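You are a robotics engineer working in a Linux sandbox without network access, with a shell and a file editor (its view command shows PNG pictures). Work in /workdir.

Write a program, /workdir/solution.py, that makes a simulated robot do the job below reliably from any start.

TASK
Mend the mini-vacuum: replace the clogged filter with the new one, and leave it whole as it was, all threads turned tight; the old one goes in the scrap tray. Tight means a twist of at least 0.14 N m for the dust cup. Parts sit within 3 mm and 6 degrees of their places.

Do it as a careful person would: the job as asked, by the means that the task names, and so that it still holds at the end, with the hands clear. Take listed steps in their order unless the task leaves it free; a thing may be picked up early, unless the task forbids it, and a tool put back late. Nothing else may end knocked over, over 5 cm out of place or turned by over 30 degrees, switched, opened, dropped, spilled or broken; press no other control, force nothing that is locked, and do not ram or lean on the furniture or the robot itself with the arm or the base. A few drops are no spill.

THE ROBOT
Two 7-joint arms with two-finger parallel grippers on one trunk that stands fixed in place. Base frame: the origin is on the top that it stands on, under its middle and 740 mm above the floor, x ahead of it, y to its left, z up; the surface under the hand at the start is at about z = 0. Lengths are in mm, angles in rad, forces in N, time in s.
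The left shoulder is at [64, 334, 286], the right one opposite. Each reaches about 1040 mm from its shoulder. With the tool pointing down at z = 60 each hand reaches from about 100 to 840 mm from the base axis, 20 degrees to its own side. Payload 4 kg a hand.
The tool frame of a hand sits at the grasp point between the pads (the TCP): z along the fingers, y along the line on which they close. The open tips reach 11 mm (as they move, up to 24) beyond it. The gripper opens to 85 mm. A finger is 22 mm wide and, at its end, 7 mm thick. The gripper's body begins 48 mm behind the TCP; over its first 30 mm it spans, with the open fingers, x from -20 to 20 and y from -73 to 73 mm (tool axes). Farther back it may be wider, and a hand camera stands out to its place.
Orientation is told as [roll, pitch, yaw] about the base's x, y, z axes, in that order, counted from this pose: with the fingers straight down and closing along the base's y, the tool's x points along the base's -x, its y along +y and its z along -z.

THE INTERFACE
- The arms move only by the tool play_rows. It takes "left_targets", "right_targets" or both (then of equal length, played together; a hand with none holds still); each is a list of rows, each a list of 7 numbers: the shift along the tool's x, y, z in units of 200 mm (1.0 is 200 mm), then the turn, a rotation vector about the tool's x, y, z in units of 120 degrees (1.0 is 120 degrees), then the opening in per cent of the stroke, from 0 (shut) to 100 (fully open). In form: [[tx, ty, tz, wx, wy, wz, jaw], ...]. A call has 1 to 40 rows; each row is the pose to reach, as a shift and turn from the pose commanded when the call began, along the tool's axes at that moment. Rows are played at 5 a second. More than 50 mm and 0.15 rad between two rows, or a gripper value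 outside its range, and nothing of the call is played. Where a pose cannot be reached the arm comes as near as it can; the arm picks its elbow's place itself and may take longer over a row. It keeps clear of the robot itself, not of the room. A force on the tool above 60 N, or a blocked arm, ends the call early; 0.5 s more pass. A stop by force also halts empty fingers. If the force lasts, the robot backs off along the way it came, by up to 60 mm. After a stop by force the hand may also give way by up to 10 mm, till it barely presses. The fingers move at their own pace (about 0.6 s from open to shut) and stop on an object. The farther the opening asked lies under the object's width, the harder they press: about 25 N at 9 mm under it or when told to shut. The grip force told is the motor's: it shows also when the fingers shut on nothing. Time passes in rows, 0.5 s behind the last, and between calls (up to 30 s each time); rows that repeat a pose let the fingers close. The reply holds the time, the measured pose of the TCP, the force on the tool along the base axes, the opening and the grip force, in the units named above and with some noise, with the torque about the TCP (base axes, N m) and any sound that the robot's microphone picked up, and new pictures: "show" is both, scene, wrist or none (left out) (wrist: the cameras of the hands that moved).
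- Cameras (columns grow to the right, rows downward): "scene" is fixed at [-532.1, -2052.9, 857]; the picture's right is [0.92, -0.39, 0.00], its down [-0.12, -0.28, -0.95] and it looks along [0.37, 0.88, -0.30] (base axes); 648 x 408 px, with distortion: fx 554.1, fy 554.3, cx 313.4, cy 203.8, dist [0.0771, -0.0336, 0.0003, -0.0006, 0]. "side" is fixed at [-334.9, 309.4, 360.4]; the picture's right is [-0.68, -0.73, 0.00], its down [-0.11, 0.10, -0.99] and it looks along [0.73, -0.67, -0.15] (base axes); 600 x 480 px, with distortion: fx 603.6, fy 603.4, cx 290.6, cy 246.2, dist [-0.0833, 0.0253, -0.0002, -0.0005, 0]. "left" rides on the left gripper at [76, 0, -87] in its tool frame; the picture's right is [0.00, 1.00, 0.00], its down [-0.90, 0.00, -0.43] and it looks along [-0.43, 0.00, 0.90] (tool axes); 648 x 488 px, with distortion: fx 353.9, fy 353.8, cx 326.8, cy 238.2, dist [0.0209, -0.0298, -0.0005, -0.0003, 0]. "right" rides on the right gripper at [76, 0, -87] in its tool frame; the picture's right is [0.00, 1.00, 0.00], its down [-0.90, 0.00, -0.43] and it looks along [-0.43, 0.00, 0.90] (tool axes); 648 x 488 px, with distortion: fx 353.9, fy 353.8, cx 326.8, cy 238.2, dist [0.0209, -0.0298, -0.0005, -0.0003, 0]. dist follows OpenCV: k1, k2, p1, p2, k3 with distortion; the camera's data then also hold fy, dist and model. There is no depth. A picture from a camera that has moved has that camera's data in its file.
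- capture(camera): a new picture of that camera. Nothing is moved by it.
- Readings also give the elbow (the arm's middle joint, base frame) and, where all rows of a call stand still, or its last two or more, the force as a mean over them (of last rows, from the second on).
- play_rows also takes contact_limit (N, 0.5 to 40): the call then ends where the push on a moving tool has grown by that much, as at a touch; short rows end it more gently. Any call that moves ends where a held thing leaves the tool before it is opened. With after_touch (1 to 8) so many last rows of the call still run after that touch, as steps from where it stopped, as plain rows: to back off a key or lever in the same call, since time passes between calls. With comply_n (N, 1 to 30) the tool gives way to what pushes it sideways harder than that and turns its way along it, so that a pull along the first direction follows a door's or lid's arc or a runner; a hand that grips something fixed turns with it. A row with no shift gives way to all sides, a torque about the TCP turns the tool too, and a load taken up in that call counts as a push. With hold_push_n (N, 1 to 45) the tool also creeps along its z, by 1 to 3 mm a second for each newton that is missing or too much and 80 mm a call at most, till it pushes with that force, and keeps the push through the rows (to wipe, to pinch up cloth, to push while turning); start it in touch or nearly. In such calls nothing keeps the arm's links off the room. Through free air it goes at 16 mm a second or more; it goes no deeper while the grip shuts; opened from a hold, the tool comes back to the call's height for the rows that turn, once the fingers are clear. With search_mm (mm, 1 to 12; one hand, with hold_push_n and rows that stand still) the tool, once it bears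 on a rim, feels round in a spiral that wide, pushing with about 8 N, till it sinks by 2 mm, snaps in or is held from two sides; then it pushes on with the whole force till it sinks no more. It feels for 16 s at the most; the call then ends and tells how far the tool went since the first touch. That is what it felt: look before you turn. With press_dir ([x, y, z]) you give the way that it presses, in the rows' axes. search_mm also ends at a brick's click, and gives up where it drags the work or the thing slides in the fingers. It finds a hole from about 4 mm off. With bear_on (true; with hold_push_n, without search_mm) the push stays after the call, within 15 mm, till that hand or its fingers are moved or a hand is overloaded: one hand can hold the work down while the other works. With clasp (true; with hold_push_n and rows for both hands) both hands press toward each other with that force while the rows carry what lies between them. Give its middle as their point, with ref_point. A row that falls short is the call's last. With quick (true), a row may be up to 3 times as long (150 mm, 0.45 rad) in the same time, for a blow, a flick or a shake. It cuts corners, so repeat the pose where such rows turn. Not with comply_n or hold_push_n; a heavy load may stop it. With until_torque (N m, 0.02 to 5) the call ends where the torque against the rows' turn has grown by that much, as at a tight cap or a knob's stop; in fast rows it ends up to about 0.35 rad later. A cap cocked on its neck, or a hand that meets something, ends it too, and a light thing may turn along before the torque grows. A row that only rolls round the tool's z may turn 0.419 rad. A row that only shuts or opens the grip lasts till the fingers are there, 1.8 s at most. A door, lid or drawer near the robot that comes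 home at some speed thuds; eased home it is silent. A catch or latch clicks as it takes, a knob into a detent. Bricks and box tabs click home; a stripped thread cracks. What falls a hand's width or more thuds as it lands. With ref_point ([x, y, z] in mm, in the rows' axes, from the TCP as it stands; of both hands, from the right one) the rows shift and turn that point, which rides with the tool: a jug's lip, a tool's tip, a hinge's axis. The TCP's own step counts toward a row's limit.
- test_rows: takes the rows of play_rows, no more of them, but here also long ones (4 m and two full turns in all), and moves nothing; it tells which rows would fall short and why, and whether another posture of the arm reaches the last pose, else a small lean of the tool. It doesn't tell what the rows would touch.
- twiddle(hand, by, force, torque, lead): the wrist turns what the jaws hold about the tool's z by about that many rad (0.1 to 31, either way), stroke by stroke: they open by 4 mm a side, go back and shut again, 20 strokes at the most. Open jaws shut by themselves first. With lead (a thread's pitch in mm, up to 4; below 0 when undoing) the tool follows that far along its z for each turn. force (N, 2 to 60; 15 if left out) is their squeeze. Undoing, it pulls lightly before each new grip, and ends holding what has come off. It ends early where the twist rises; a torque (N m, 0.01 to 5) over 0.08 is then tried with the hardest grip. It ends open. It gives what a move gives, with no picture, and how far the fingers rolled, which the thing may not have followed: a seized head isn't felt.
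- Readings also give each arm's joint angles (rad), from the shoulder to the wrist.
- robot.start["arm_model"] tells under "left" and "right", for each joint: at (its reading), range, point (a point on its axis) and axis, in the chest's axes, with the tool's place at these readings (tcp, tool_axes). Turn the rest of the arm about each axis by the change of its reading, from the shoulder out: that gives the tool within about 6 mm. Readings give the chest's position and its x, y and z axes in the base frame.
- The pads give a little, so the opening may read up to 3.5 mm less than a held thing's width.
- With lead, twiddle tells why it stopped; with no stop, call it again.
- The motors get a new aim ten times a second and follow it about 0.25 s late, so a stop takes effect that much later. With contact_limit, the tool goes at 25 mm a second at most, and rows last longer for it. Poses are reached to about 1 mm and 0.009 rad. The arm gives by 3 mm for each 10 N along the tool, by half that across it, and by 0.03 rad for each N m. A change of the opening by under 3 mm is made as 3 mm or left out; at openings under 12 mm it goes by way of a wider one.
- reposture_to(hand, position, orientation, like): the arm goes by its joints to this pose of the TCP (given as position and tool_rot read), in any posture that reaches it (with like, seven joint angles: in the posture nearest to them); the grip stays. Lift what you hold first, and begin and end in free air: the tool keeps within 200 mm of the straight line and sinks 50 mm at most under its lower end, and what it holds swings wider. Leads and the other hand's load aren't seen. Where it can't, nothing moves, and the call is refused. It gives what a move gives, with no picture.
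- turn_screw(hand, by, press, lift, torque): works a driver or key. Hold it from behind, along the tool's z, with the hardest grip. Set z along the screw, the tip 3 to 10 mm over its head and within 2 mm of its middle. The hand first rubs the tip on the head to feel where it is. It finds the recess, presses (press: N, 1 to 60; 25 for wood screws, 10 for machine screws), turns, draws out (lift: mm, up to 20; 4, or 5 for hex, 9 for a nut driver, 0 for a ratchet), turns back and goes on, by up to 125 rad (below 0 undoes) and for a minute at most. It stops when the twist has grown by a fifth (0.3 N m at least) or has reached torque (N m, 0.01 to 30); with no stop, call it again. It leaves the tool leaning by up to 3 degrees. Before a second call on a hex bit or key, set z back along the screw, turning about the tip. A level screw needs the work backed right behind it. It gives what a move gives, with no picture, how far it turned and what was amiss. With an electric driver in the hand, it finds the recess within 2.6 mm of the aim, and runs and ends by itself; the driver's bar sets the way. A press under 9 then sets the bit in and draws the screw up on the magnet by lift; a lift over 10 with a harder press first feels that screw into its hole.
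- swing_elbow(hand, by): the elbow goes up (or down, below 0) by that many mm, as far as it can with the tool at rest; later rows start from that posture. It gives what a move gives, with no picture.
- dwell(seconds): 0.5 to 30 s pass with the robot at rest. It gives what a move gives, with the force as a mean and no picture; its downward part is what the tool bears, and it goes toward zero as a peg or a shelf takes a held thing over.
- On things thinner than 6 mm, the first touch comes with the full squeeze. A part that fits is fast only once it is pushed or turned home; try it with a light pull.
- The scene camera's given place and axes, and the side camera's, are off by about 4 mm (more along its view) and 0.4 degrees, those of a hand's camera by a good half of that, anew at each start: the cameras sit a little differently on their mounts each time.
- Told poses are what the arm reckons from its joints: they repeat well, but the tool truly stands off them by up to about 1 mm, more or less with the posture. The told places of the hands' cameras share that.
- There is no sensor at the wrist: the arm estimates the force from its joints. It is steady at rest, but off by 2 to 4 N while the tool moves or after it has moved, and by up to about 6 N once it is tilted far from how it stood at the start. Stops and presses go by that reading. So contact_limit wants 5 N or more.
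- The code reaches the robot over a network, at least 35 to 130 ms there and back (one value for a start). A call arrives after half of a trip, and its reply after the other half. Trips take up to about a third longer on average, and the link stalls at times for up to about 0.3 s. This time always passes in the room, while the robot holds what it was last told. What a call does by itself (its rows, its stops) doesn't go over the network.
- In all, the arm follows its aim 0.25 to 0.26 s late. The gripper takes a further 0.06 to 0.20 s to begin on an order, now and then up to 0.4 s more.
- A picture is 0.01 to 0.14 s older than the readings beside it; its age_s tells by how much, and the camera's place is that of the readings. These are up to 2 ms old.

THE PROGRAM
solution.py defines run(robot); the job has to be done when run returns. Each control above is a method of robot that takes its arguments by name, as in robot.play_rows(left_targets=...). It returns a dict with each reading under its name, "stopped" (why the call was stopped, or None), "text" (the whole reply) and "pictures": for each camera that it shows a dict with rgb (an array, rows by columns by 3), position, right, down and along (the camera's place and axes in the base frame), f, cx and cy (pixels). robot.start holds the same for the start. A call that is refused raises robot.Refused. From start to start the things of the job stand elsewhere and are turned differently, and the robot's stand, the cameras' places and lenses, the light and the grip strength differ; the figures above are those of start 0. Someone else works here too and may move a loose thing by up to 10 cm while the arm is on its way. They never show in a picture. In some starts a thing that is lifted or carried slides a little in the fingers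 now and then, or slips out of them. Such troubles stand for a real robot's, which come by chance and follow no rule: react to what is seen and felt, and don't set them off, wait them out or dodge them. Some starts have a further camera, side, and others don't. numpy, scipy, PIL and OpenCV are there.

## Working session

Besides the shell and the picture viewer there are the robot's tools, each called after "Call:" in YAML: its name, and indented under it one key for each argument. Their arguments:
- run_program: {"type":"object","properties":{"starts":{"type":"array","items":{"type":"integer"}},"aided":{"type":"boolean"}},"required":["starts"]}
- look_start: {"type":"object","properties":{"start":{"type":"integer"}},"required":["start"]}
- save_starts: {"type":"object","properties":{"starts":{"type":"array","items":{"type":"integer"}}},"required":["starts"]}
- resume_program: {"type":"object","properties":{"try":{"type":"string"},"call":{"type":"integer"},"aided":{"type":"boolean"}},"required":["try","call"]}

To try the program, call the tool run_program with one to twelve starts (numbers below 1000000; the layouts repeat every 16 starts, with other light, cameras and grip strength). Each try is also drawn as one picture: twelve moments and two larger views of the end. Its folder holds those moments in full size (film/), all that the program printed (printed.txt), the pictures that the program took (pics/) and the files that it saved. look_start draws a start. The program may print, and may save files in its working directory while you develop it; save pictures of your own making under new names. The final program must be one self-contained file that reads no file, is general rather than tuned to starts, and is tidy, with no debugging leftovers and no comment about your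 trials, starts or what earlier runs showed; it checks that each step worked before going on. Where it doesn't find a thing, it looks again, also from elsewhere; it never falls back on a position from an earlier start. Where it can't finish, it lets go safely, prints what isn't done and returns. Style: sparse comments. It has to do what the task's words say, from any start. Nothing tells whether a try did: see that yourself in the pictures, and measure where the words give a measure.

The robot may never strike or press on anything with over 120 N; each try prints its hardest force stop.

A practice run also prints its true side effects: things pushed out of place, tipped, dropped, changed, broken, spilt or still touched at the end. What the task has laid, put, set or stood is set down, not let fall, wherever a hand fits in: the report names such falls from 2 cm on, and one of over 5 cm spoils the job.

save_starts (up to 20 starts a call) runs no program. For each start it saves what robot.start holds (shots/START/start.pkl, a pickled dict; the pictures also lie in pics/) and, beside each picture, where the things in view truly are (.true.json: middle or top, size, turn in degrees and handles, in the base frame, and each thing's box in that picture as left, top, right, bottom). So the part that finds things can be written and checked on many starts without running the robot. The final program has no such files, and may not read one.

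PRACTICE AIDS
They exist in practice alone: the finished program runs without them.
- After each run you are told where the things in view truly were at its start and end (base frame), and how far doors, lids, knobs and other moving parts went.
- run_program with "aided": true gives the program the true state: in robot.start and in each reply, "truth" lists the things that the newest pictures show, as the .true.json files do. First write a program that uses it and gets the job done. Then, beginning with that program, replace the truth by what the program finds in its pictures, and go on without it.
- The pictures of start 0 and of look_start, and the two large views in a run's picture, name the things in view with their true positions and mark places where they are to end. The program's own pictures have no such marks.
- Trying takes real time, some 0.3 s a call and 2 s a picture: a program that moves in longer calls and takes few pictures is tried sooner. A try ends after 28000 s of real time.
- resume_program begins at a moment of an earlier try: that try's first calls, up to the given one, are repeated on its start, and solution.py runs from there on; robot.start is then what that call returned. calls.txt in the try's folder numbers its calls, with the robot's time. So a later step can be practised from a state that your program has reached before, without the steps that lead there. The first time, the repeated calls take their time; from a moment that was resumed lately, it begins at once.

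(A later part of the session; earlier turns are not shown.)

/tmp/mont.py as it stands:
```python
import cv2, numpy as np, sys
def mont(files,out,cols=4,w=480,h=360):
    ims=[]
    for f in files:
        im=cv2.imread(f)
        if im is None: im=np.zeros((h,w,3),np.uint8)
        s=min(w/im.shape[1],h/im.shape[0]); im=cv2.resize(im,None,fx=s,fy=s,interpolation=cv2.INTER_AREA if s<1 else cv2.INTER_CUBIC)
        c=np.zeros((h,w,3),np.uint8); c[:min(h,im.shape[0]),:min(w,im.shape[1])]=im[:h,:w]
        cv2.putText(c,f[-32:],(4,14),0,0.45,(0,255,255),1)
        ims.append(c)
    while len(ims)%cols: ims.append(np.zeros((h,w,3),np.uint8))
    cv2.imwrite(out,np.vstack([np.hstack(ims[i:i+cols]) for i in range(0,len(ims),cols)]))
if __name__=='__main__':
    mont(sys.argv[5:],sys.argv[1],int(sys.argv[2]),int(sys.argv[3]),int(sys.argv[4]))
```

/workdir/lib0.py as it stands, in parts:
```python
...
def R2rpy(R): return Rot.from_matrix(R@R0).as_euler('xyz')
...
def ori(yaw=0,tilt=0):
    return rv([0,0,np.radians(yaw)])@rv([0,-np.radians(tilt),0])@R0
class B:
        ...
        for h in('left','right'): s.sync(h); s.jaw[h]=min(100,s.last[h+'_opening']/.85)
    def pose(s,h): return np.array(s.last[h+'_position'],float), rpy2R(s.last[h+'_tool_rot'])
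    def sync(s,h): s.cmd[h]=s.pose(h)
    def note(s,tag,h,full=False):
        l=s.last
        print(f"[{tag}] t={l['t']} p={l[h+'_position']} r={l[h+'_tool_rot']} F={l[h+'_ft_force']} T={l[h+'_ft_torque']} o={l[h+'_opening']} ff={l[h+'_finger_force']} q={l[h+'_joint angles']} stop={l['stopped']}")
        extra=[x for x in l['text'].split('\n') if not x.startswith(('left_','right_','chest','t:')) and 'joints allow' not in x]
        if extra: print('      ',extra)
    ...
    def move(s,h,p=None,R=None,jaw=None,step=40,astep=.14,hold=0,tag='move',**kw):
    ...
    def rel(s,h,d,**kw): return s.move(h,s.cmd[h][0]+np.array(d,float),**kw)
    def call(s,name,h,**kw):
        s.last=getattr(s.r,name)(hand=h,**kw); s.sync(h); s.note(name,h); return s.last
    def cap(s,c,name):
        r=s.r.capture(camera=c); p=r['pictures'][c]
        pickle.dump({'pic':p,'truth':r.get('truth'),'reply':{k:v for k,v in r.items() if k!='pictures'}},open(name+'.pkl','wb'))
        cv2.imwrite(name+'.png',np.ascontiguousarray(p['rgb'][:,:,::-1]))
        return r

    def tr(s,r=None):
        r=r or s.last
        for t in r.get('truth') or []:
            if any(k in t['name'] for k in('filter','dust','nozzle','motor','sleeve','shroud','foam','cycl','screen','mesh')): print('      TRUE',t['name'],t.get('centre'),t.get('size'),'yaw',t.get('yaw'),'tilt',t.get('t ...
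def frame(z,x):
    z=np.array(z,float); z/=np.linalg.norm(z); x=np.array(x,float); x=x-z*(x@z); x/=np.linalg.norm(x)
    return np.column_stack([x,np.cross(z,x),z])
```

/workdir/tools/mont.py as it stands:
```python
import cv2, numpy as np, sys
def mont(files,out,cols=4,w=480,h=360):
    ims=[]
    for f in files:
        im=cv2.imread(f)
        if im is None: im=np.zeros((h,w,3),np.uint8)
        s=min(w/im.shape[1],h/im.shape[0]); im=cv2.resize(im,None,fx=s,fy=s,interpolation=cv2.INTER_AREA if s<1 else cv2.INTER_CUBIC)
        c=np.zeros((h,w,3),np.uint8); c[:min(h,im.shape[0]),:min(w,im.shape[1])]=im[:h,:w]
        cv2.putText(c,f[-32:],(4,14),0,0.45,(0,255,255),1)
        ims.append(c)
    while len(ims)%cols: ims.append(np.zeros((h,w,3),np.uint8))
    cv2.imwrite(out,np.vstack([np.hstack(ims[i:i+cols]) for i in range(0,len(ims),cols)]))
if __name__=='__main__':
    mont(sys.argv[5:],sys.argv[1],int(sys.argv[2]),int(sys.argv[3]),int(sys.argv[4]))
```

View /workdir/view/z.png

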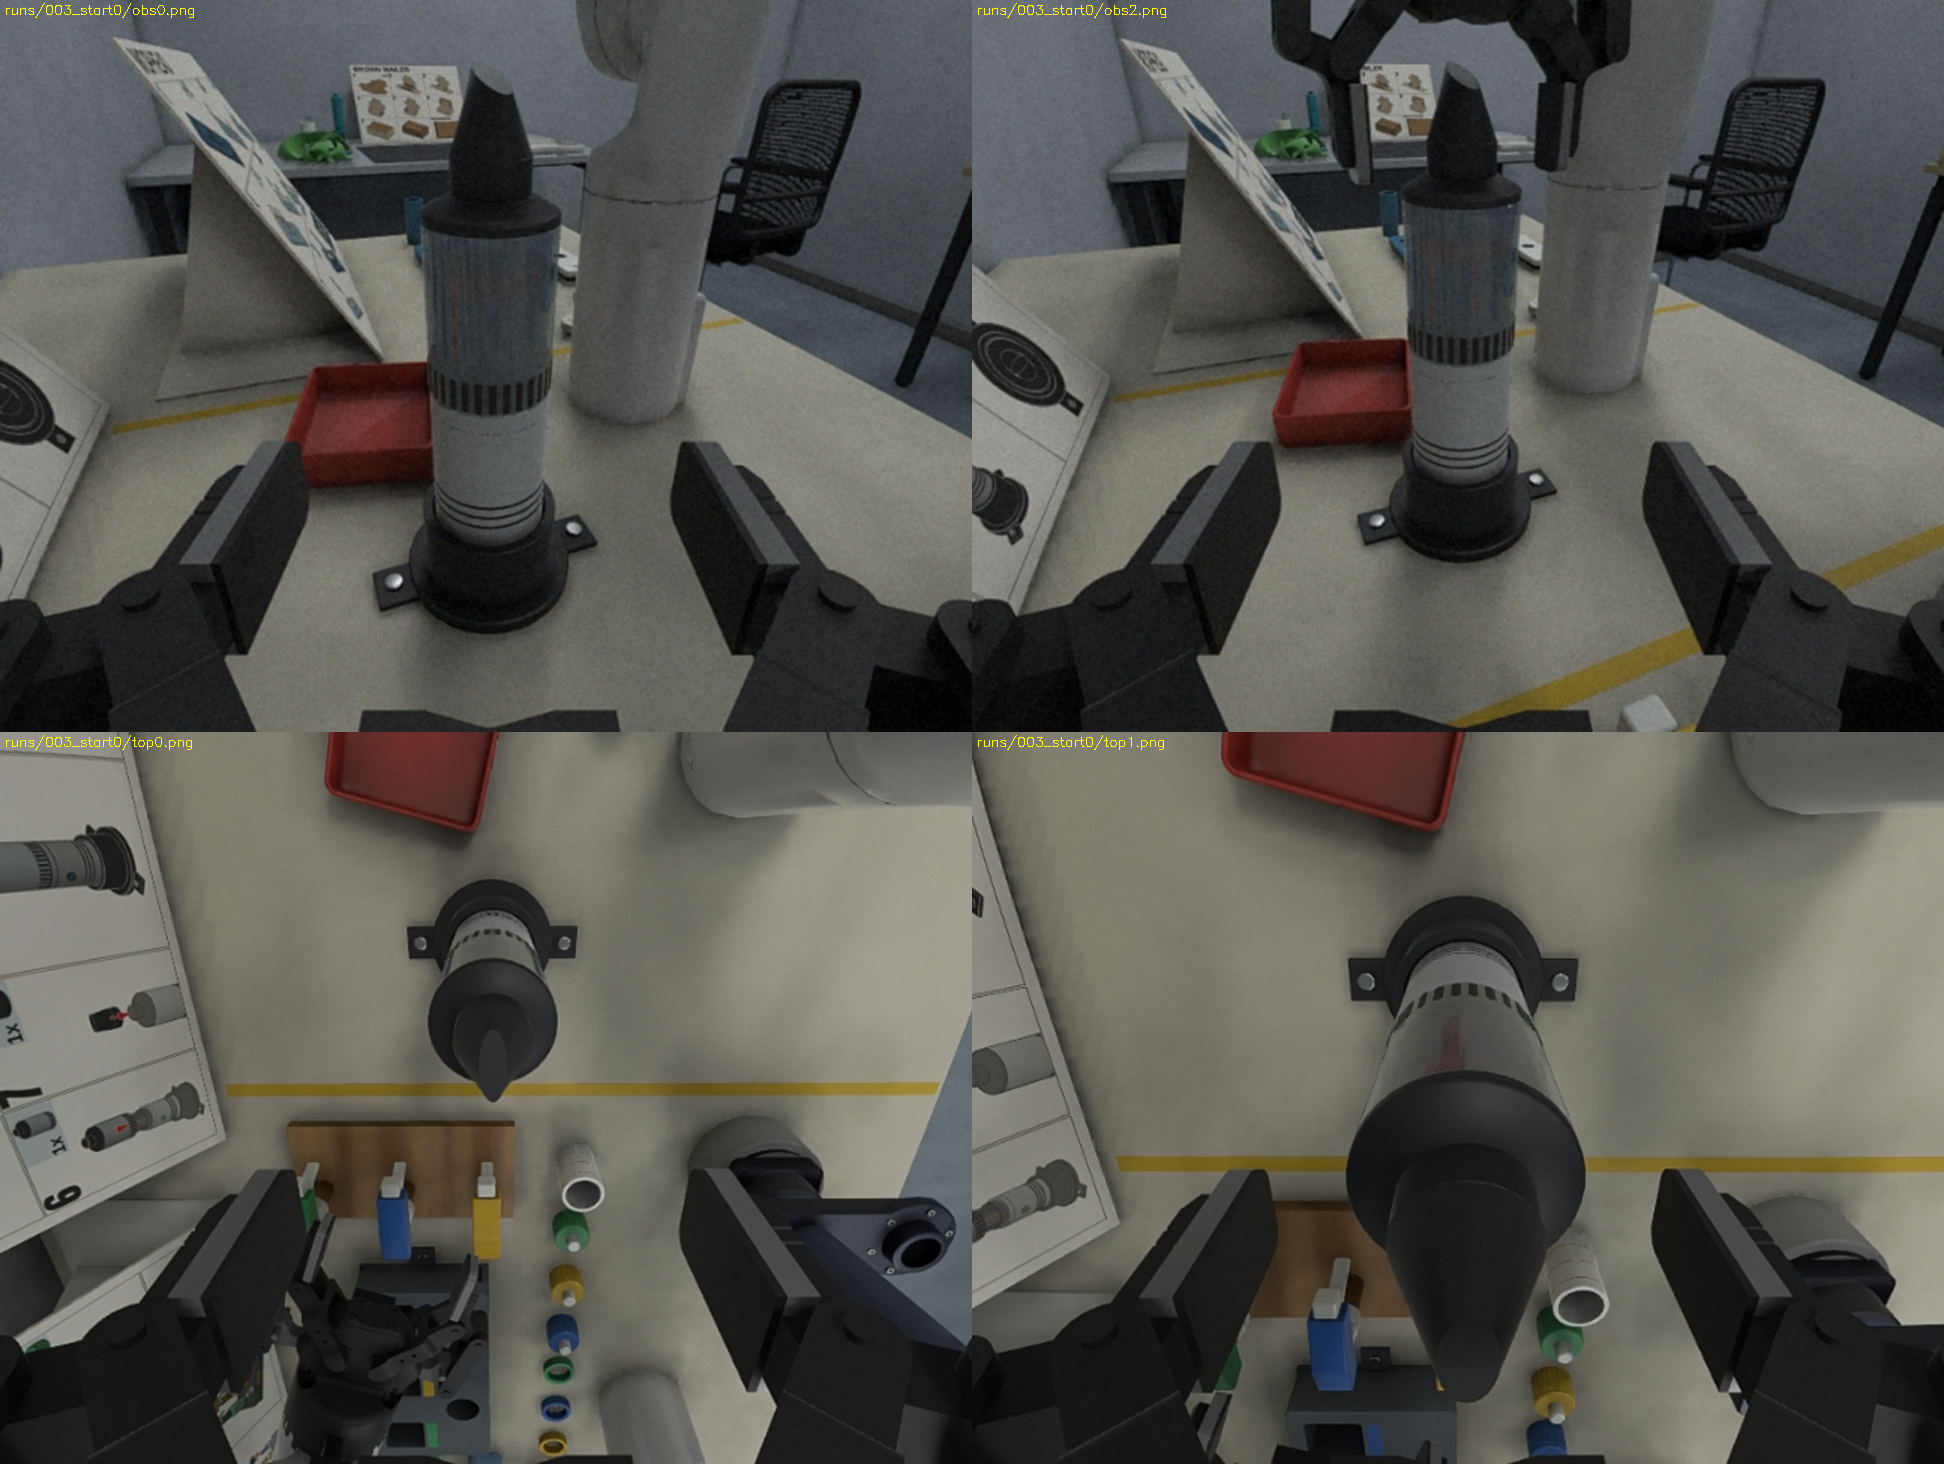

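```bash
cd /workdir && cat > tools/v.py <<'E'
import numpy as np, cv2, pickle, json
def load(f):
    if f.endswith('.pkl'):
        d=pickle.load(open(f,'rb')); p=d['pic']; p['truth']=d.get('truth'); p['reply']=d.get('reply'); return p
    p=json.load(open(f[:-4]+'.json')); p={k:(np.array(v) if isinstance(v,list) else v) for k,v in p.items()}
    p['rgb']=cv2.imread(f)[:,:,::-1].copy(); return p
def proj(p,X):
    X=np.asarray(X,float); M=np.array([p['right'],p['down'],p['along']]); c=(X-p['position'])@M.T
    x,y=c[...,0]/c[...,2],c[...,1]/c[...,2]; k1,k2,p1,p2,k3=p['dist']; r=x*x+y*y; g=1+k1*r+k2*r*r+k3*r**3
    return np.stack([p['f']*(x*g+2*p1*x*y+p2*(r+2*x*x))+p['cx'],p['fy']*(y*g+p1*(r+2*y*y)+2*p2*x*y)+p['cy']],-1)
def ray(p,uv):
    K=np.array([[p['f'],0,p['cx']],[0,p['fy'],p['cy']],[0,0,1]]); n=cv2.undistortPoints(np.array(uv,float).reshape(-1,1,2),K,np.array(p['dist'])).reshape(-1,2)
    return n[:,:1]*p['right']+n[:,1:]*p['down']+p['along']
def ortho(p,c,z0,z1,w=50,s=5):
    """picture resampled on the vertical plane through c that faces the camera, with mm grid"""
    d=np.array([c[0],c[1],0.])-p['position']; d[2]=0; d/=np.linalg.norm(d); e=np.array([d[1],-d[0],0])
    u=np.arange(-w,w,1/s); z=np.arange(z1,z0,-1/s)
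    X=np.array([c[0],c[1],0.])+u[None,:,None]*e+z[:,None,None]*np.array([0,0,1.])
    m=proj(p,X).astype(np.float32); im=cv2.remap(p['rgb'][:,:,::-1].copy(),m[...,0],m[...,1],cv2.INTER_CUBIC)
    im=np.clip(255*(im/255.)**.65,0,255).astype(np.uint8)
    for zz in range(int(np.ceil(z0/10)*10),int(z1),10):
        y=int((z1-zz)*s); cv2.line(im,(0,y),(25,y),(0,255,255),1); cv2.line(im,(im.shape[1]-25,y),(im.shape[1],y),(0,255,255),1); cv2.putText(im,str(zz),(26,y+4),0,.4,(0,255,255),1)
    for uu in range(-w,w,10):
        x=int((uu+w)*s); cv2.line(im,(x,0),(x,12),(0,255,255),1); cv2.putText(im,str(uu),(x-8,24),0,.4,(0,255,255),1)
    return im
E
cat > ex.py <<'E'
def run(robot):
    b=B(robot)
    b.move('left',[285,-60,200]); b.cap('left','o0')
    b.move('right',[230,-200,185],step=3,contact_limit=6); b.cap('left','o1')
    b.rel('right',[0,0,3])
    b.move('right',jaw=62,hold=3); b.cap('left','o2'); b.cap('right','r2')
E
cat lib0.py ex.py > solution.py
```

```text
(no output)
```

Call:
resume_program:
  try: "003_start0"
  call: 12
  aided: true

```text
start 0: the program ran to its end; ended at 24 s after 8 calls; force stops 0; side effects: none; picture: runs/004_start0/film.png
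truly, at the start (base frame, mm): vacuum motor unit middle [230.0, -200.0, 69.0], turned -90.0 degrees; new filter middle [144.0, -363.0, 30.0], turned -21.0 degrees; dust cup middle [230.0, -200.0, 168.0], turned -90.0 degrees; crevice nozzle middle [230.0, -200.0, 227.0], turned -90.0 degrees; scrap top [274.0, -344.0, 4.0], turned -104.0 degrees; light switch rocker middle [685.0, -650.0, 453.0], turned to 7.0 degrees (shut -7.0, open 7.0); mophead leaflet middle [339.0, -660.0, 133.0], turned -90.0 degrees; green spray head middle [385.0, 9.0, 56.0], turned -90.0 degrees; blue spray head middle [310.0, 9.0, 56.0], turned -90.0 degrees; scrap tray middle [274.0, -344.0, 15.0], turned -104.0 degrees; yellow spray head middle [235.0, 9.0, 56.0], turned -90.0 degrees; vacuum leaflet middle [563.0, -239.0, 133.0], turned -90.0 degrees; peg board middle [310.0, 5.0, 26.0], turned -90.0 degrees; swivel post middle [120.0, -450.0, 28.0], turned 0.0 degrees
truly, at the end (base frame, mm): vacuum motor unit middle [230.0, -200.0, 69.0], turned -90.0 degrees; new filter middle [144.0, -363.0, 30.0], turned -21.0 degrees; dust cup middle [230.0, -200.0, 168.0], turned -90.0 degrees; crevice nozzle middle [230.0, -200.0, 227.0], turned -90.0 degrees; scrap top [274.0, -344.0, 4.0], turned -104.0 degrees; blue spray head middle [310.0, 9.0, 56.0], turned -90.0 degrees; yellow spray head middle [235.0, 9.0, 56.0], turned -90.0 degrees; green spray head middle [385.0, 9.0, 56.0], turned -90.0 degrees; peg board middle [310.0, 5.0, 26.0], turned -90.0 degrees; dosing cup middle [155.0, -5.0, 28.0], turned -90.0 degrees; scrap tray middle [274.0, -344.0, 15.0], turned -104.0 degrees; green screw collar middle [155.0, 70.0, 18.0], turned -90.0 degrees; yellow screw collar middle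 [155.0, 140.0, 18.0], turned -90.0 degrees; swivel post middle [120.0, -450.0, 28.0], turned 0.0 degrees; vacuum leaflet middle [563.0, -239.0, 133.0], turned -90.0 degrees; blue screw collar middle [155.0, 210.0, 18.0], turned -90.0 degrees
truly, parts that move: light switch rocker turns from -7 (shut) to 7 (open) degrees: 7 at the start, 7 to 7 on the way, 7 at the end
[move] t=18.4 p=[284.8, -60.0, 200.1] r=[0.089, 1.518, 1.304] F=[-1.5, -0.7, 1.3] T=[0.51, 0.21, 0.5] o=85.2 ff=0.1 q=[-0.415, 1.405, -1.08, 2.15, -0.998, 0.487, 2.752] stop=None
[move] t=20.7 p=[230.6, -199.8, 199.4] r=[0.0, 0.002, 1.574] F=[-0.1, 1.1, 0.3] T=[-0.3, -0.1, 0.02] o=85.2 ff=0.0 q=[-0.206, -0.077, -0.782, 2.299, -0.066, 0.899, -2.101] stop=stopped in row 7 (right hand): the force on the tool changed by as much as was asked; the commanded pose now lies on the row's line, as far along as the tool got
       ["stopped in row 7 (right hand): the force on the tool changed by as much as was asked; the commanded pose now lies on the row's line, as far along as the tool got"]
[move] t=21.6 p=[229.7, -199.6, 202.5] r=[0.0, 0.002, 1.574] F=[2.4, 0.2, -0.3] T=[-0.03, 0.38, -0.03] o=85.2 ff=0.1 q=[-0.204, -0.089, -0.777, 2.293, -0.077, 0.915, -2.091] stop=None
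[move] t=23.5 p=[229.8, -199.6, 202.4] r=[0.0, 0.002, 1.574] F=[2.3, 0.3, -0.1] T=[-0.03, 0.36, -0.03] o=62.0 ff=0.0 q=[-0.204, -0.089, -0.777, 2.293, -0.075, 0.913, -2.091] stop=None
```

```bash
cd /workdir && python3 - <<'E'
import sys; sys.path.insert(0,'tools')
from v import *
ims=[ortho(load(f),(230,-200),90,300,s=5,w=60) for f in ['runs/003_start0/obs0.pkl','runs/004_start0/o1.pkl','runs/004_start0/o2.pkl']]
cv2.imwrite('view/z.png',np.hstack(ims))
E
```

```text
(no output)
```

View /workdir/view/z.png

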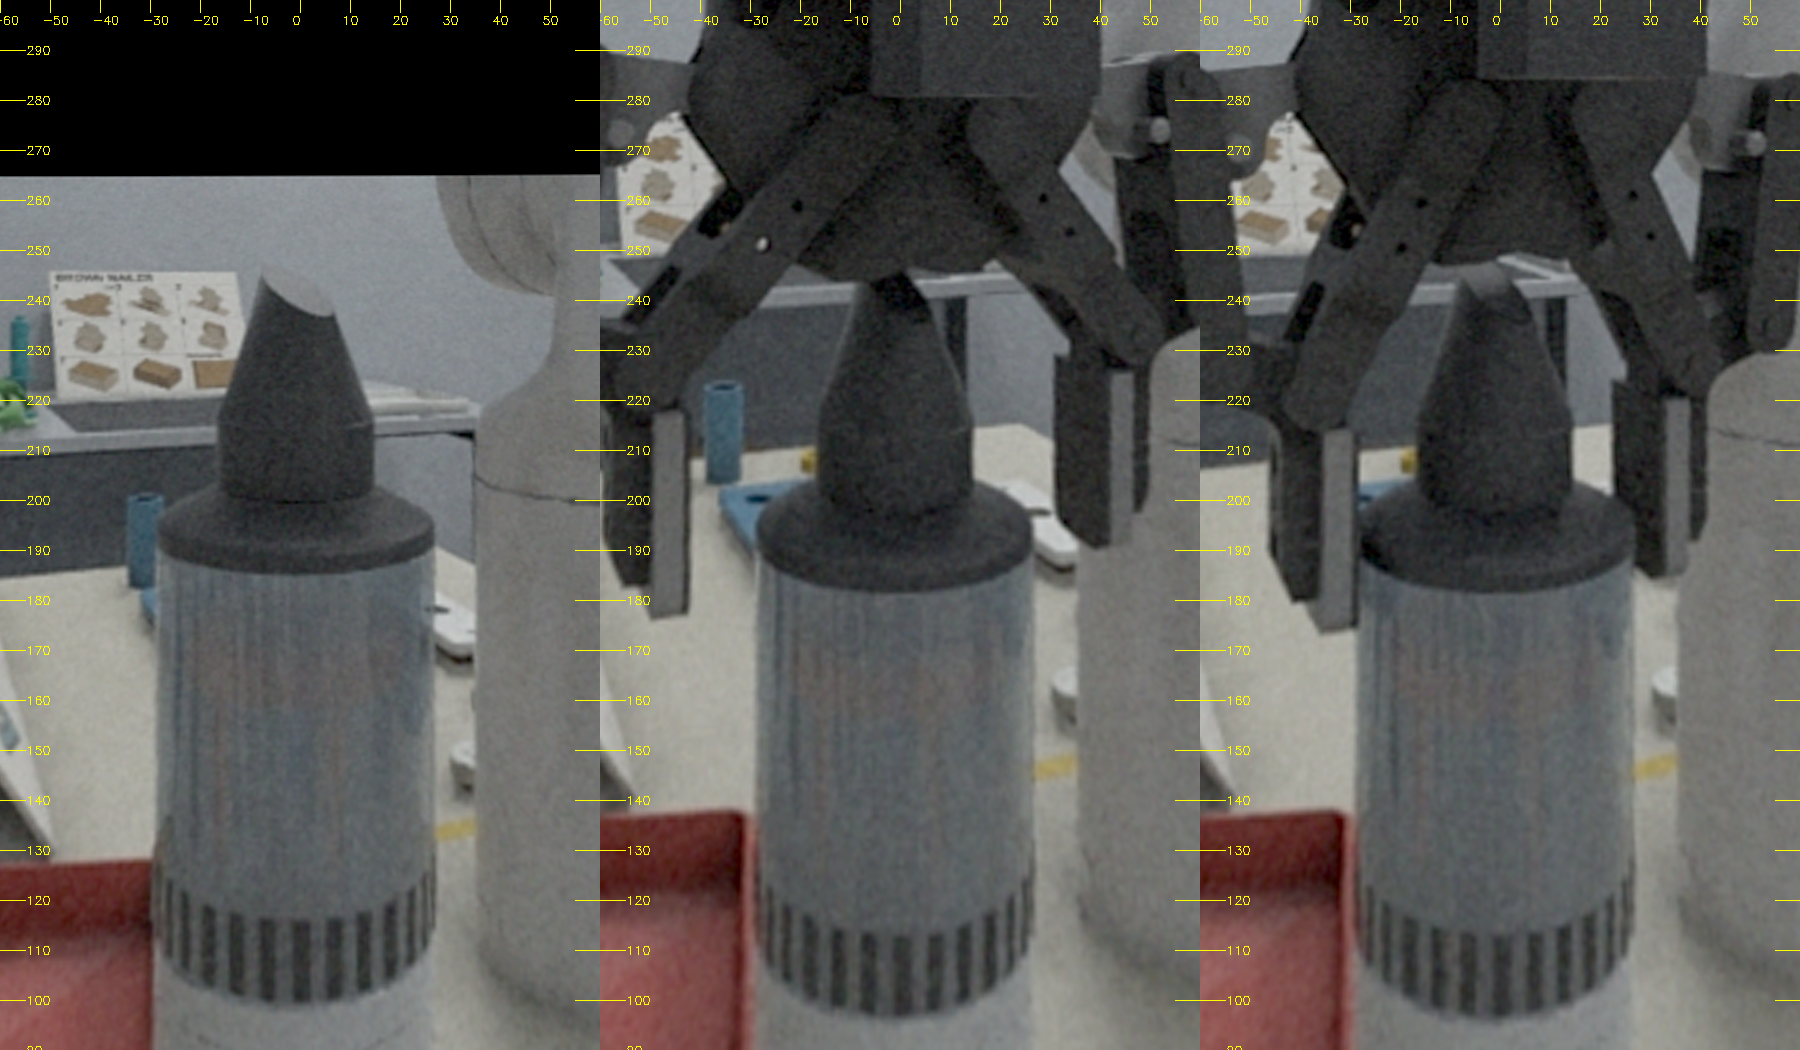

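```bash
cd /workdir && cat > ex.py <<'E'
def run(robot):
    b=B(robot)
    b.move('right',[230,-200,203],hold=2)
    b.move('right',jaw=0,hold=6); b.tr(b.cap('left','g0'))
    y=90
    for d in [3,3,4,10,20,30,45,45,45,45]:
        y+=d
        b.move('right',R=ori(y,0),hold=2,tag=f'y{y}')
        b.tr(b.cap('left',f'g{y}'))
E
sed -i "s/any(k in t\['name'\] for k in('filter','dust','nozzle','motor'/any(k in t['name'] for k in('filter','dust','nozzle','motor'/" lib0.py
python3 - <<'E'
s=open('/workdir/lib0.py').read()
s=s[:s.index("    def tr(s,r=None):")]+'''    def tr(s,r=None):
        r=r or s.last
        o=[]
        for t in r.get('truth') or []:
            if 'centre' in t and not any(k in t['name'] for k in('leaflet','spray','peg','swivel','switch','collar','dosing','cloth','mop')): o.append(f"{t['name'][:14]} {t['centre']} y{t.get('yaw')} t{t.get('tilt')}"+(f" {t['size']}" if t['name'] not in s.seen else '')); s.seen.add(t['name'])
        print('      TRUE','; '.join(o))
    seen=set()
'''+s[s.index("def frame("):]
s=s.replace(" q={l[h+'_joint angles']} stop={l['stopped']}"," q7={l[h+'_joint angles'][6]}")
open('/workdir/lib0.py','w').write(s)
E
cat lib0.py ex.py > solution.py
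```

```text
(no output)
```

Call:
resume_program:
  try: "004_start0"
  call: 20
  aided: true

```text
start 0: the program ran to its end; ended at 46 s after 23 calls; force stops 0; side effects: sv cup is still touched; picture: runs/005_start0/film.png
truly, at the start (base frame, mm): vacuum motor unit middle [230.0, -200.0, 69.0], turned -90.0 degrees; new filter middle [144.0, -363.0, 30.0], turned -21.0 degrees; dust cup middle [230.0, -200.0, 168.0], turned -90.0 degrees; crevice nozzle middle [230.0, -200.0, 227.0], turned -90.0 degrees; scrap top [274.0, -344.0, 4.0], turned -104.0 degrees; light switch rocker middle [685.0, -650.0, 453.0], turned to 7.0 degrees (shut -7.0, open 7.0); mophead leaflet middle [339.0, -660.0, 133.0], turned -90.0 degrees; green spray head middle [385.0, 9.0, 56.0], turned -90.0 degrees; blue spray head middle [310.0, 9.0, 56.0], turned -90.0 degrees; scrap tray middle [274.0, -344.0, 15.0], turned -104.0 degrees; yellow spray head middle [235.0, 9.0, 56.0], turned -90.0 degrees; vacuum leaflet middle [563.0, -239.0, 133.0], turned -90.0 degrees; peg board middle [310.0, 5.0, 26.0], turned -90.0 degrees; swivel post middle [120.0, -450.0, 28.0], turned 0.0 degrees
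truly, at the end (base frame, mm): vacuum motor unit middle [230.0, -200.0, 69.0], turned 159.0 degrees; new filter middle [144.0, -363.0, 30.0], turned -21.0 degrees; dust cup middle [230.0, -200.0, 168.0], turned 160.0 degrees; crevice nozzle middle [230.0, -200.0, 227.0], turned 160.0 degrees; scrap top [274.0, -344.0, 4.0], turned -104.0 degrees; blue spray head middle [310.0, 9.0, 56.0], turned -90.0 degrees; yellow spray head middle [235.0, 9.0, 56.0], turned -90.0 degrees; green spray head middle [385.0, 9.0, 56.0], turned -90.0 degrees; peg board middle [310.0, 5.0, 26.0], turned -90.0 degrees; dosing cup middle [155.0, -5.0, 28.0], turned -90.0 degrees; scrap tray middle [274.0, -344.0, 15.0], turned -104.0 degrees; yellow screw collar middle [155.0, 140.0, 18.0], turned -90.0 degrees; swivel post middle [120.0, -450.0, 28.0], turned 0.0 degrees; vacuum leaflet middle [563.0, -239.0, 133.0], turned -90.0 degrees; blue screw collar middle [155.0, 210.0, 18.0], turned -90.0 degrees; cloth gripper middle [40.0, -450.0, 8.0], turned -90.0 degrees
truly, parts that move: light switch rocker turns from -7 (shut) to 7 (open) degrees: 7 at the start, 7 to 7 on the way, 7 at the end
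.8] T=[-0.34, 0.02, -0.05] o=56.0 ff=24.7 q7=-1.749
      TRUE vacuum motor u [231.0, -200.0, 69.0] y-70.0 t0; new filter [144.0, -363.0, 30.0] y-21.0 t0; dust cup [231.0, -200.0, 168.0] y-70.0 t0; crevice nozzle [231.0, -200.0, 227.0] y-70.0 t0; scrap tray [274.0, -344.0, 15.0] y-104.0 t0
[y130] t=34.6 p=[230.5, -200.2, 203.2] r=[-0.002, 0.0, 2.267] F=[-1.2, 0.5, 1.2] T=[-0.13, -0.07, 0.0] o=56.0 ff=24.6 q7=-1.403
      TRUE vacuum motor u [231.0, -200.0, 69.0] y-50.0 t0; new filter [144.0, -363.0, 30.0] y-21.0 t0; dust cup [231.0, -200.0, 168.0] y-50.0 t0; crevice nozzle [231.0, -200.0, 227.0] y-50.0 t0; scrap tray [274.0, -344.0, 15.0] y-104.0 t0
[y160] t=36.5 p=[230.6, -200.1, 203.2] r=[-0.002, -0.002, 2.789] F=[0.0, 0.4, 0.2] T=[-0.27, 0.16, -0.01] o=56.0 ff=24.9 q7=-0.888
      TRUE vacuum motor u [231.0, -200.0, 69.0] y-21.0 t0; new filter [144.0, -363.0, 30.0] y-21.0 t0; dust cup [231.0, -200.0, 168.0] y-20.0 t0; crevice nozzle [231.0, -200.0, 227.0] y-20.0 t0; scrap tray [274.0, -344.0, 15.0] y-104.0 t0
[y205] t=38.9 p=[230.7, -200.2, 203.2] r=[-0.002, 0.0, -2.705] F=[-0.3, 0.0, 1.0] T=[-0.18, -0.04, 0.03] o=56.0 ff=24.4 q7=-0.115
      TRUE vacuum motor u [231.0, -200.0, 69.0] y25.0 t0; new filter [144.0, -363.0, 30.0] y-21.0 t0; dust cup [231.0, -200.0, 168.0] y25.0 t0; crevice nozzle [231.0, -200.0, 227.0] y25.0 t0; scrap tray [274.0, -344.0, 15.0] y-104.0 t0
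[y250] t=41.2 p=[230.5, -200.0, 203.2] r=[-0.002, 0.002, -1.923] F=[0.7, 0.7, -0.3] T=[-0.14, 0.12, -0.13] o=56.0 ff=24.4 q7=0.654
      TRUE vacuum motor u [231.0, -200.0, 69.0] y69.0 t0; new filter [144.0, -363.0, 30.0] y-21.0 t0; dust cup [231.0, -200.0, 168.0] y70.0 t0; crevice nozzle [231.0, -200.0, 227.0] y70.0 t0; scrap tray [274.0, -344.0, 15.0] y-104.0 t0
[y295] t=43.6 p=[230.5, -200.3, 203.2] r=[-0.002, 0.002, -1.14] F=[-0.3, 0.4, 1.0] T=[-0.11, -0.06, 0.03] o=56.0 ff=24.4 q7=1.428
      TRUE vacuum motor u [231.0, -200.0, 69.0] y114.0 t0; new filter [144.0, -363.0, 30.0] y-21.0 t0; dust cup [231.0, -200.0, 168.0] y114.0 t0; crevice nozzle [230.0, -200.0, 227.0] y114.0 t0; scrap tray [274.0, -344.0, 15.0] y-104.0 t0
[y340] t=45.9 p=[230.3, -200.4, 203.1] r=[-0.002, 0.004, -0.351] F=[-0.6, 0.3, 1.1] T=[-0.28, 0.11, -0.04] o=56.0 ff=24.2 q7=2.206
      TRUE vacuum motor u [230.0, -200.0, 69.0] y159.0 t0; new filter [144.0, -363.0, 30.0] y-21.0 t0; dust cup [230.0, -200.0, 168.0] y160.0 t0; crevice nozzle [230.0, -200.0, 227.0] y160.0 t0; scrap tray [274.0, -344.0, 15.0] y-104.0 t0
```

```bash
cd /workdir
cat > ex.py <<'E'
def run(robot):
    b=B(robot)
    V=np.array([230,-200,0.])
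    t=np.radians(12); a=np.radians(-80)
    d=np.array([np.cos(a)*np.cos(t),np.sin(a)*np.cos(t),-np.sin(t)])
    R=frame(d,[0,0,1])
    G=V+[0,0,98]
    b.move('left',[330,-20,400],ori(0,0))
    b.call('reposture_to','left',position=[float(x) for x in G-70*d+[0,0,120]],orientation=[float(x) for x in R2rpy(R)])
    print(b.last['left_joint angles'],b.last['left_elbow'])
    b.move('left',G-70*d,R); r=b.cap('left','obs0'); b.tr(r)
    print(b.last['left_joint angles'],b.last['left_elbow'])
    b.move('left',G,R,step=15,hold=2)
    b.move('left',jaw=0,hold=6); r=b.cap('left','obs1'); b.tr(r)
    print(b.last['left_joint angles'],b.last['left_elbow'])
    b.move('right',[300,-300,370])
    b.move('right',[230,-200,330],ori(90,0))
    b.move('right',[230,-200,203],jaw=70,step=20,hold=2)
    b.move('right',jaw=0,hold=6); b.tr(b.cap('left','g0')); b.cap('side','s0'); b.cap('right','r0')
E
cat lib0.py ex.py > solution.py
```

```text
(no output)
```

Call:
run_program:
  starts: [0]
  aided: true

```text
start 0: the program crashed; ended at 2 s after 2 calls; force stops 0; side effects: none; picture: runs/006_start0/film.png
truly, at the start (base frame, mm): vacuum motor unit middle [230.0, -200.0, 69.0], turned -90.0 degrees; new filter middle [144.0, -363.0, 30.0], turned -21.0 degrees; dust cup middle [230.0, -200.0, 168.0], turned -90.0 degrees; crevice nozzle middle [230.0, -200.0, 227.0], turned -90.0 degrees; scrap top [274.0, -344.0, 4.0], turned -104.0 degrees; light switch rocker middle [685.0, -650.0, 453.0], turned to 7.0 degrees (shut -7.0, open 7.0); mophead leaflet middle [339.0, -660.0, 133.0], turned -90.0 degrees; green spray head middle [385.0, 9.0, 56.0], turned -90.0 degrees; blue spray head middle [310.0, 9.0, 56.0], turned -90.0 degrees; scrap tray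 middle [274.0, -344.0, 15.0], turned -104.0 degrees; yellow spray head middle [235.0, 9.0, 56.0], turned -90.0 degrees; vacuum leaflet middle [563.0, -239.0, 133.0], turned -90.0 degrees; peg board middle [310.0, 5.0, 26.0], turned -90.0 degrees; swivel post middle [120.0, -450.0, 28.0], turned 0.0 degrees
truly, at the end (base frame, mm): vacuum motor unit middle [230.0, -200.0, 69.0], turned -90.0 degrees; new filter middle [144.0, -363.0, 30.0], turned -21.0 degrees; dust cup middle [230.0, -200.0, 168.0], turned -90.0 degrees; crevice nozzle middle [230.0, -200.0, 227.0], turned -90.0 degrees; scrap top [274.0, -344.0, 4.0], turned -104.0 degrees; blue spray head middle [310.0, 9.0, 56.0], turned -90.0 degrees; green spray head middle [385.0, 9.0, 56.0], turned -90.0 degrees; light switch rocker middle [685.0, -650.0, 453.0], turned to 7.0 degrees (shut -7.0, open 7.0); mophead leaflet middle [339.0, -660.0, 133.0], turned -90.0 degrees; yellow spray head middle [235.0, 9.0, 56.0], turned -90.0 degrees; peg board middle [310.0, 5.0, 26.0], turned -90.0 degrees; scrap tray middle [274.0, -344.0, 15.0], turned -104.0 degrees; vacuum leaflet middle [563.0, -239.0, 133.0], turned -90.0 degrees; dosing cup middle [155.0, -5.0, 28.0], turned -90.0 degrees; swivel post middle [120.0, -450.0, 28.0], turned 0.0 degrees
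truly, parts that move: light switch rocker turns from -7 (shut) to 7 (open) degrees: 7 at the start, 7 to 7 on the way, 7 at the end
[move] t=1.5 p=[330.1, -19.6, 399.7] r=[0.0, 0.0, 0.0] F=[0.0, 0.1, -0.5] T=[-0.09, 0.02, 0.14] o=85.2 ff=0.1 q7=2.232
Traceback (most recent call last):
  File "solution.py", line 67, in run
    b.call('reposture_to','left',position=[float(x) for x in G-70*d+[0,0,120]],orientation=[float(x) for x in R2rpy(R)])
    ~~~~~~^^^^^^^^^^^^^^^^^^^^^^^^^^^^^^^^^^^^^^^^^^^^^^^^^^^^^^^^^^^^^^^^^^^^^^^^^^^^^^^^^^^^^^^^^^^^^^^^^^^^^^^^^^^^^^
  File "solution.py", line 42, in call
    s.last=getattr(s.r,name)(hand=h,**kw); s.sync(h); s.note(name,h); return s.last
           ~~~~~~~~~~~~~~~~~^^^^^^^^^^^^^
Refused: it found no way there; nothing moved
```

```bash
cd /workdir && cat > tools/kin.py <<'E'
import numpy as np, pickle
from scipy.spatial.transform import Rotation as Rot
R0=np.diag([-1.,1.,-1.])
def rv(v):
    a=np.linalg.norm(v)
    if a<1e-12: return np.eye(3)
    x,y,z=v/a; K=np.array([[0,-z,y],[z,0,-x],[-y,x,0]]); return np.eye(3)+np.sin(a)*K+(1-np.cos(a))*K@K
def lg(R): return Rot.from_matrix(R).as_rotvec()
def frame(z,x):
    z=np.array(z,float); z/=np.linalg.norm(z); x=np.array(x,float); x=x-z*(x@z); x/=np.linalg.norm(x)
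    return np.column_stack([x,np.cross(z,x),z])
class Arm:
    def __init__(s,start,h):
        m=start['arm_model'][h]; c=np.array(start['chest position'])
        s.q0=np.array(m['at']); s.lim=np.array(m['range']); s.P=np.array(m['point'])+c; s.A=np.array(m['axis']); s.A/=np.linalg.norm(s.A,axis=1)[:,None]
        s.tcp=np.array(m['tcp'])+c; s.R=np.array(m['tool_axes']).T
    def fk(s,q):
        R=np.eye(3); t=np.zeros(3); P=[];A=[]
        for i in range(7):
            P.append(R@s.P[i]+t); A.append(R@s.A[i]); E=rv(s.A[i]*(q[i]-s.q0[i])); t=t+R@(s.P[i]-E@s.P[i]); R=R@E
        return R@s.tcp+t,R@s.R,np.array(P),np.array(A)
    def ik(s,p,R,q,it=60,m=.05):
        q=np.array(q,float)
        for _ in range(it):
            a,Q,P,A=s.fk(q); e=np.r_[(p-a)/300,lg(R@Q.T)]
            if np.abs(e).max()<1e-3: return q
            J=np.vstack([np.cross(A,a-P).T/300,A.T]); d=J.T@np.linalg.solve(J@J.T+1e-3*np.eye(6),e)
            q=np.clip(q+d*min(1,.4/np.abs(d).max()),s.lim[:,0]+m,s.lim[:,1]-m)
        return None
E
cat > /tmp/a.py <<'E'
import sys; sys.path.insert(0,'tools')
from kin import *
np.set_printoptions(precision=2,suppress=True,linewidth=160)
st=pickle.load(open('shots/0/start.pkl','rb')); L=Arm(st,'left')
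print(L.fk([-0.415, 1.405, -1.08, 2.15, -0.998, 0.487, 2.752])[0])
print(L.fk(np.zeros(7))[2],L.fk(np.zeros(7))[3],L.fk(np.zeros(7))[:2])
Rr=Arm(st,'right');print(Rr.fk(np.zeros(7))[2],Rr.fk(np.zeros(7))[3],Rr.fk(np.zeros(7))[:2])
rng=np.random.default_rng(0)
for V in [(230,-200),(330,-300)]:
  for az in (-70,-85,-100,-115):
    for tl in (12,30):
      for up in (1,-1):
        t=np.radians(tl); a=np.radians(az); d=np.array([np.cos(a)*np.cos(t),np.sin(a)*np.cos(t),-np.sin(t)]); R=frame(d,[0,0,up])
        S=[L.ik(np.array([*V,98.]),R,rng.uniform(L.lim[:,0],L.lim[:,1])) for _ in range(40)]; S=[q for q in S if q is not None]
        if S:
            sc=[L.fk(q)[2][3][2]+300*min(.4,np.min(np.minimum(q-L.lim[:,0],L.lim[:,1]-q))) for q in S]; q=S[int(np.argmax(sc))]
            print(V,az,tl,up,len(S),q,L.fk(q)[2][3].round(),L.fk(q)[2][5].round())
        else: print(V,az,tl,up,'none')
E
python3 /tmp/a.py
```

```text
[285.05 -60.55 199.76]
[[  60.1   329.8   157.5 ]
 [  60.1   335.12  285.8 ]
 [  60.05  341.53  496.24]
 [  60.05  335.14  706.57]
 [  60.02  328.82  915.04]
 [  60.04  328.63 1020.91]
 [  60.    328.47 1188.41]] [[ 0.  0. -1.]
 [-0.  1.  0.]
 [-0. -0.  1.]
 [-0.  1.  0.]
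 [-0. -0.  1.]
 [ 0.  1.  0.]
 [ 0. -0.  1.]] (array([  59.94,  328.49, 1330.41]), array([[-1., -0.,  0.],
       [ 0., -1., -0.],
       [ 0., -0.,  1.]]))
[[  60.1  -330.2   157.5 ]
 [  60.14 -335.55  285.8 ]
 [  60.04 -342.    496.24]
 [  60.05 -335.6   706.63]
 [  60.11 -329.15  915.05]
 [  60.04 -328.99 1020.92]
 [  59.99 -328.84 1188.42]] [[ 0.  0.  1.]
 [ 0.  1.  0.]
 [ 0. -0. -1.]
 [ 0.  1.  0.]
 [ 0.  0. -1.]
 [ 0.  1.  0.]
 [ 0.  0. -1.]] (array([  59.98, -328.88, 1330.42]), array([[-1., -0., -0.],
       [ 0., -1., -0.],
       [-0., -0.,  1.]]))
(230, -200) -70 12 1 16 [ 1.22  1.19 -0.1   2.4  -0.05 -1.81  0.07] [199. -35. 444.] [127.  85. 162.]
(230, -200) -70 12 -1 16 [ 1.02  1.24 -0.34  2.4   0.01 -1.82 -2.81] [271.  -6. 426.] [127.  85. 162.]
(230, -200) -70 30 1 24 [ 1.46  0.85  0.23  2.39  0.01 -1.12 -0.2 ] [ 99.  15. 562.] [138.  52. 253.]
(230, -200) -70 30 -1 15 [ 1.49  0.85  0.27  2.39  0.02 -1.12  2.91] [ 91.  13. 561.] [138.  52. 253.]
(230, -200) -85 12 1 17 [ 1.21  1.17  0.25  2.37  0.42 -1.81 -0.06] [202. -32. 447.] [204. 102. 162.]
(230, -200) -85 12 -1 14 [ 0.97  1.16 -0.04  2.36 -2.66  1.68  0.21] [282.  15. 454.] [204. 102. 163.]
(230, -200) -85 30 1 22 [ 1.11  0.84  0.08  2.34  0.44 -1.11 -0.04] [203.  51. 567.] [207.  67. 253.]
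(230, -200) -85 30 -1 23 [ 1.15  0.84  0.12  2.35 -2.69  1.12 -0.08] [193.  45. 566.] [207.  67. 253.]
(230, -200) -100 12 1 17 [-2.55 -1.13  2.97  2.22  1.   -1.33  0.26] [366. 103. 465.] [283.  98. 162.]
(230, -200) -100 12 -1 19 [-2.17 -1.14 -2.83  2.2  -2.21  1.69 -0.03] [260.   3. 461.] [282.  98. 162.]
(230, -200) -100 30 1 24 [ 0.87  0.84 -0.02  2.21  0.9  -0.98 -0.07] [268.  94. 566.] [277.  64. 253.]
(230, -200) -100 30 -1 20 [ 0.59  0.9  -0.41  2.2  -2.35  0.75  0.19] [337. 153. 548.] [276.  64. 253.]
(230, -200) -115 12 1 15 [ 0.59  1.11 -0.15  1.98  1.36 -1.22 -0.02] [376. 123. 472.] [358.  75. 162.]
(230, -200) -115 12 -1 13 [ 0.74  1.1   0.04  1.99 -1.84  1.38 -0.06] [342.  82. 476.] [358.  75. 163.]
(230, -200) -115 30 1 17 [ 0.42  0.97 -0.53  1.99  1.46 -0.57 -0.21] [377. 193. 527.] [343.  43. 253.]
(230, -200) -115 30 -1 13 [-2.13 -0.91 -2.74  2.   -1.78  1.28 -0.37] [222.  38. 543.] [343.  43. 253.]
(330, -300) -70 12 1 13 [ 1.51  1.18  0.54  2.03  0.04 -1.37 -0.5 ] [ 91. -60. 443.] [227. -15. 162.]
(330, -300) -70 12 -1 16 [-2.37 -1.17  2.75  2.03  0.2  -1.3  -2.77] [325.  49. 454.] [227. -15. 162.]
(330, -300) -70 30 1 16 [ 1.07  0.89 -0.08  1.96  0.08 -0.74  0.04] [220.  46. 552.] [238. -48. 253.]
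(330, -300) -70 30 -1 17 [ 1.53  0.96  0.6   1.97  0.37 -0.86  2.49] [ 80. -17. 523.] [239. -48. 253.]
(330, -300) -85 12 1 17 [ 0.49  1.26 -0.63  1.92  0.58 -0.95  0.48] [415. 146. 418.] [304.   2. 162.]
(330, -300) -85 12 -1 23 [ 0.94  1.1   0.01  1.93 -2.58  1.28 -0.06] [287.  30. 475.] [304.   2. 162.]
(330, -300) -85 30 1 21 [ 1.09  0.9   0.18  1.89  0.71 -0.83 -0.39] [217.  38. 545.] [307. -33. 253.]
(330, -300) -85 30 -1 23 [ 1.11  0.9   0.2   1.89 -2.43  0.84 -0.4 ] [213.  36. 545.] [307. -33. 253.]
(330, -300) -100 12 1 22 [ 1.07  1.17  0.42  1.76  0.86 -1.49 -0.44] [250.  -9. 447.] [383.  -2. 162.]
(330, -300) -100 12 -1 25 [ 1.15  1.2   0.53  1.76  0.81 -1.56  2.64] [228. -26. 435.] [383.  -2. 162.]
(330, -300) -100 30 1 17 [ 0.97  0.95  0.18  1.73 -1.97  0.92  2.57] [258.  51. 531.] [376. -36. 253.]
(330, -300) -100 30 -1 25 [ 0.82  0.95 -0.05  1.72  1.21 -0.77  2.64] [296.  83. 532.] [377. -36. 253.]
(330, -300) -115 12 1 18 [ 1.04  1.26  0.55  1.49  1.07 -1.64 -0.61] [267. -14. 412.] [458. -26. 162.]
(330, -300) -115 12 -1 19 [ 0.75  1.19  0.03  1.48 -1.75  1.27 -0.48] [351.  69. 442.] [458. -26. 162.]
(330, -300) -115 30 1 19 [ 0.86  1.02  0.13  1.49  1.57 -1.04 -0.75] [297.  60. 505.] [443. -57. 253.]
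(330, -300) -115 30 -1 19 [ 0.89  1.02  0.18  1.49  1.54 -1.07  2.39] [290.  53. 504.] [443. -57. 253.]
```

```bash
cd /workdir && cat > ex.py <<'E'
def run(robot):
    b=B(robot)
    R=frame([-.35,-.94,.3],[0,0,1])
    b.move('right',[230,-200,270],jaw=56)
    b.move('left',[330,60,290],R)
    b.cap('left','h0')
    b.move('right',[230,-200,270],ori(160,0),hold=2); b.cap('left','h1')
    b.move('right',[230,-200,270],ori(250,0),hold=2); b.cap('left','h2')
    b.move('right',jaw=85,hold=4); b.cap('left','h3')
E
cat lib0.py ex.py > solution.py
python3 - <<'E'
import json,glob
for i in range(16):
    T={}
    for f in glob.glob(f'/workdir/shots/{i}/pics/*.true.json'):
        for t in json.load(open(f))['things']: T[t['name']]=t
    v=T['vacuum motor unit']['centre']
    rel=lambda n:[T[n].get('centre',T[n].get('top'))[k]-v[k] for k in(0,1)] if n in T else None
    print(i,v[:2],'filt',rel('new filter'),'tray',rel('scrap'),T['scrap']['yaw'],'peg',rel('peg board'),'post',rel('swivel post'),'mop',rel('mophead leaflet'),'vl',rel('vacuum leaflet'),'nz',T['crevice nozzle']['yaw'])
E
```

```text
0 [230.0, -200.0] filt [-86.0, -163.0] tray [44.0, -144.0] -104.0 peg [80.0, 205.0] post [-110.0, -250.0] mop [109.0, -460.0] vl [333.0, -39.0] nz -90.0
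1 [280.0, -200.0] filt [30.0, 119.0] tray [-31.0, -129.0] -89.0 peg [80.0, 205.0] post [-110.0, -250.0] mop [109.0, -460.0] vl [325.0, 8.0] nz -90.0
2 [230.0, -200.0] filt [-42.0, 67.0] tray [-1.0, -148.0] -94.0 peg [80.0, 205.0] post [-110.0, -250.0] mop [109.0, -460.0] vl [330.0, -31.0] nz -90.0
3 [230.0, -200.0] filt [-75.0, 57.0] tray [49.0, -144.0] -59.0 peg [80.0, 205.0] post None mop [109.0, -460.0] vl [326.0, -26.0] nz -90.0
4 [280.0, -200.0] filt [-96.0, 53.0] tray [-51.0, -132.0] -114.0 peg [80.0, 205.0] post None mop [109.0, -460.0] vl [305.0, 3.0] nz -90.0
5 [280.0, -200.0] filt [-115.0, -36.0] tray [97.0, -164.0] -87.0 peg [80.0, 205.0] post [-110.0, -250.0] mop [109.0, -460.0] vl [319.0, -90.0] nz -90.0
6 [330.0, -200.0] filt [-142.0, -192.0] tray [1.0, -157.0] -95.0 peg [80.0, 205.0] post [-110.0, -250.0] mop [109.0, -460.0] vl [320.0, -15.0] nz -90.0
7 [280.0, -300.0] filt [-140.0, -41.0] tray [-11.0, -128.0] 15.0 peg [80.0, 205.0] post [-110.0, -250.0] mop [109.0, -460.0] vl [330.0, -13.0] nz -90.0
8 [230.0, -200.0] filt [105.0, -17.0] tray [19.0, -147.0] -158.0 peg [80.0, 205.0] post None mop [109.0, -460.0] vl [331.0, -13.0] nz -90.0
9 [230.0, -200.0] filt [79.0, 19.0] tray [48.0, -150.0] -124.0 peg [80.0, 205.0] post None mop [109.0, -460.0] vl [316.0, -21.0] nz -90.0
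10 [330.0, -300.0] filt [1.0, -104.0] tray [-147.0, -133.0] -106.0 peg [80.0, 205.0] post None mop [109.0, -460.0] vl [319.0, -13.0] nz -90.0
11 [330.0, -250.0] filt [-158.0, 4.0] tray [-47.0, -131.0] -100.0 peg [80.0, 205.0] post [-110.0, -250.0] mop [109.0, -460.0] vl [311.0, -1.0] nz -90.0
12 [330.0, -200.0] filt [-141.0, -160.0] tray [-31.0, -135.0] -98.0 peg [80.0, 205.0] post [-110.0, -250.0] mop [109.0, -460.0] vl [324.0, 1.0] nz -90.0
13 [280.0, -250.0] filt [60.0, 55.0] tray [131.0, -93.0] -88.0 peg [80.0, 205.0] post None mop [109.0, -460.0] vl [317.0, -17.0] nz -90.0
14 [230.0, -200.0] filt [-128.0, 24.0] tray [24.0, -126.0] 166.0 peg [80.0, 205.0] post None mop [109.0, -460.0] vl [328.0, -107.0] nz -90.0
15 [280.0, -200.0] filt [-121.0, -86.0] tray [96.0, -153.0] -67.0 peg [80.0, 205.0] post [-110.0, -250.0] mop [109.0, -460.0] vl None nz -90.0
```

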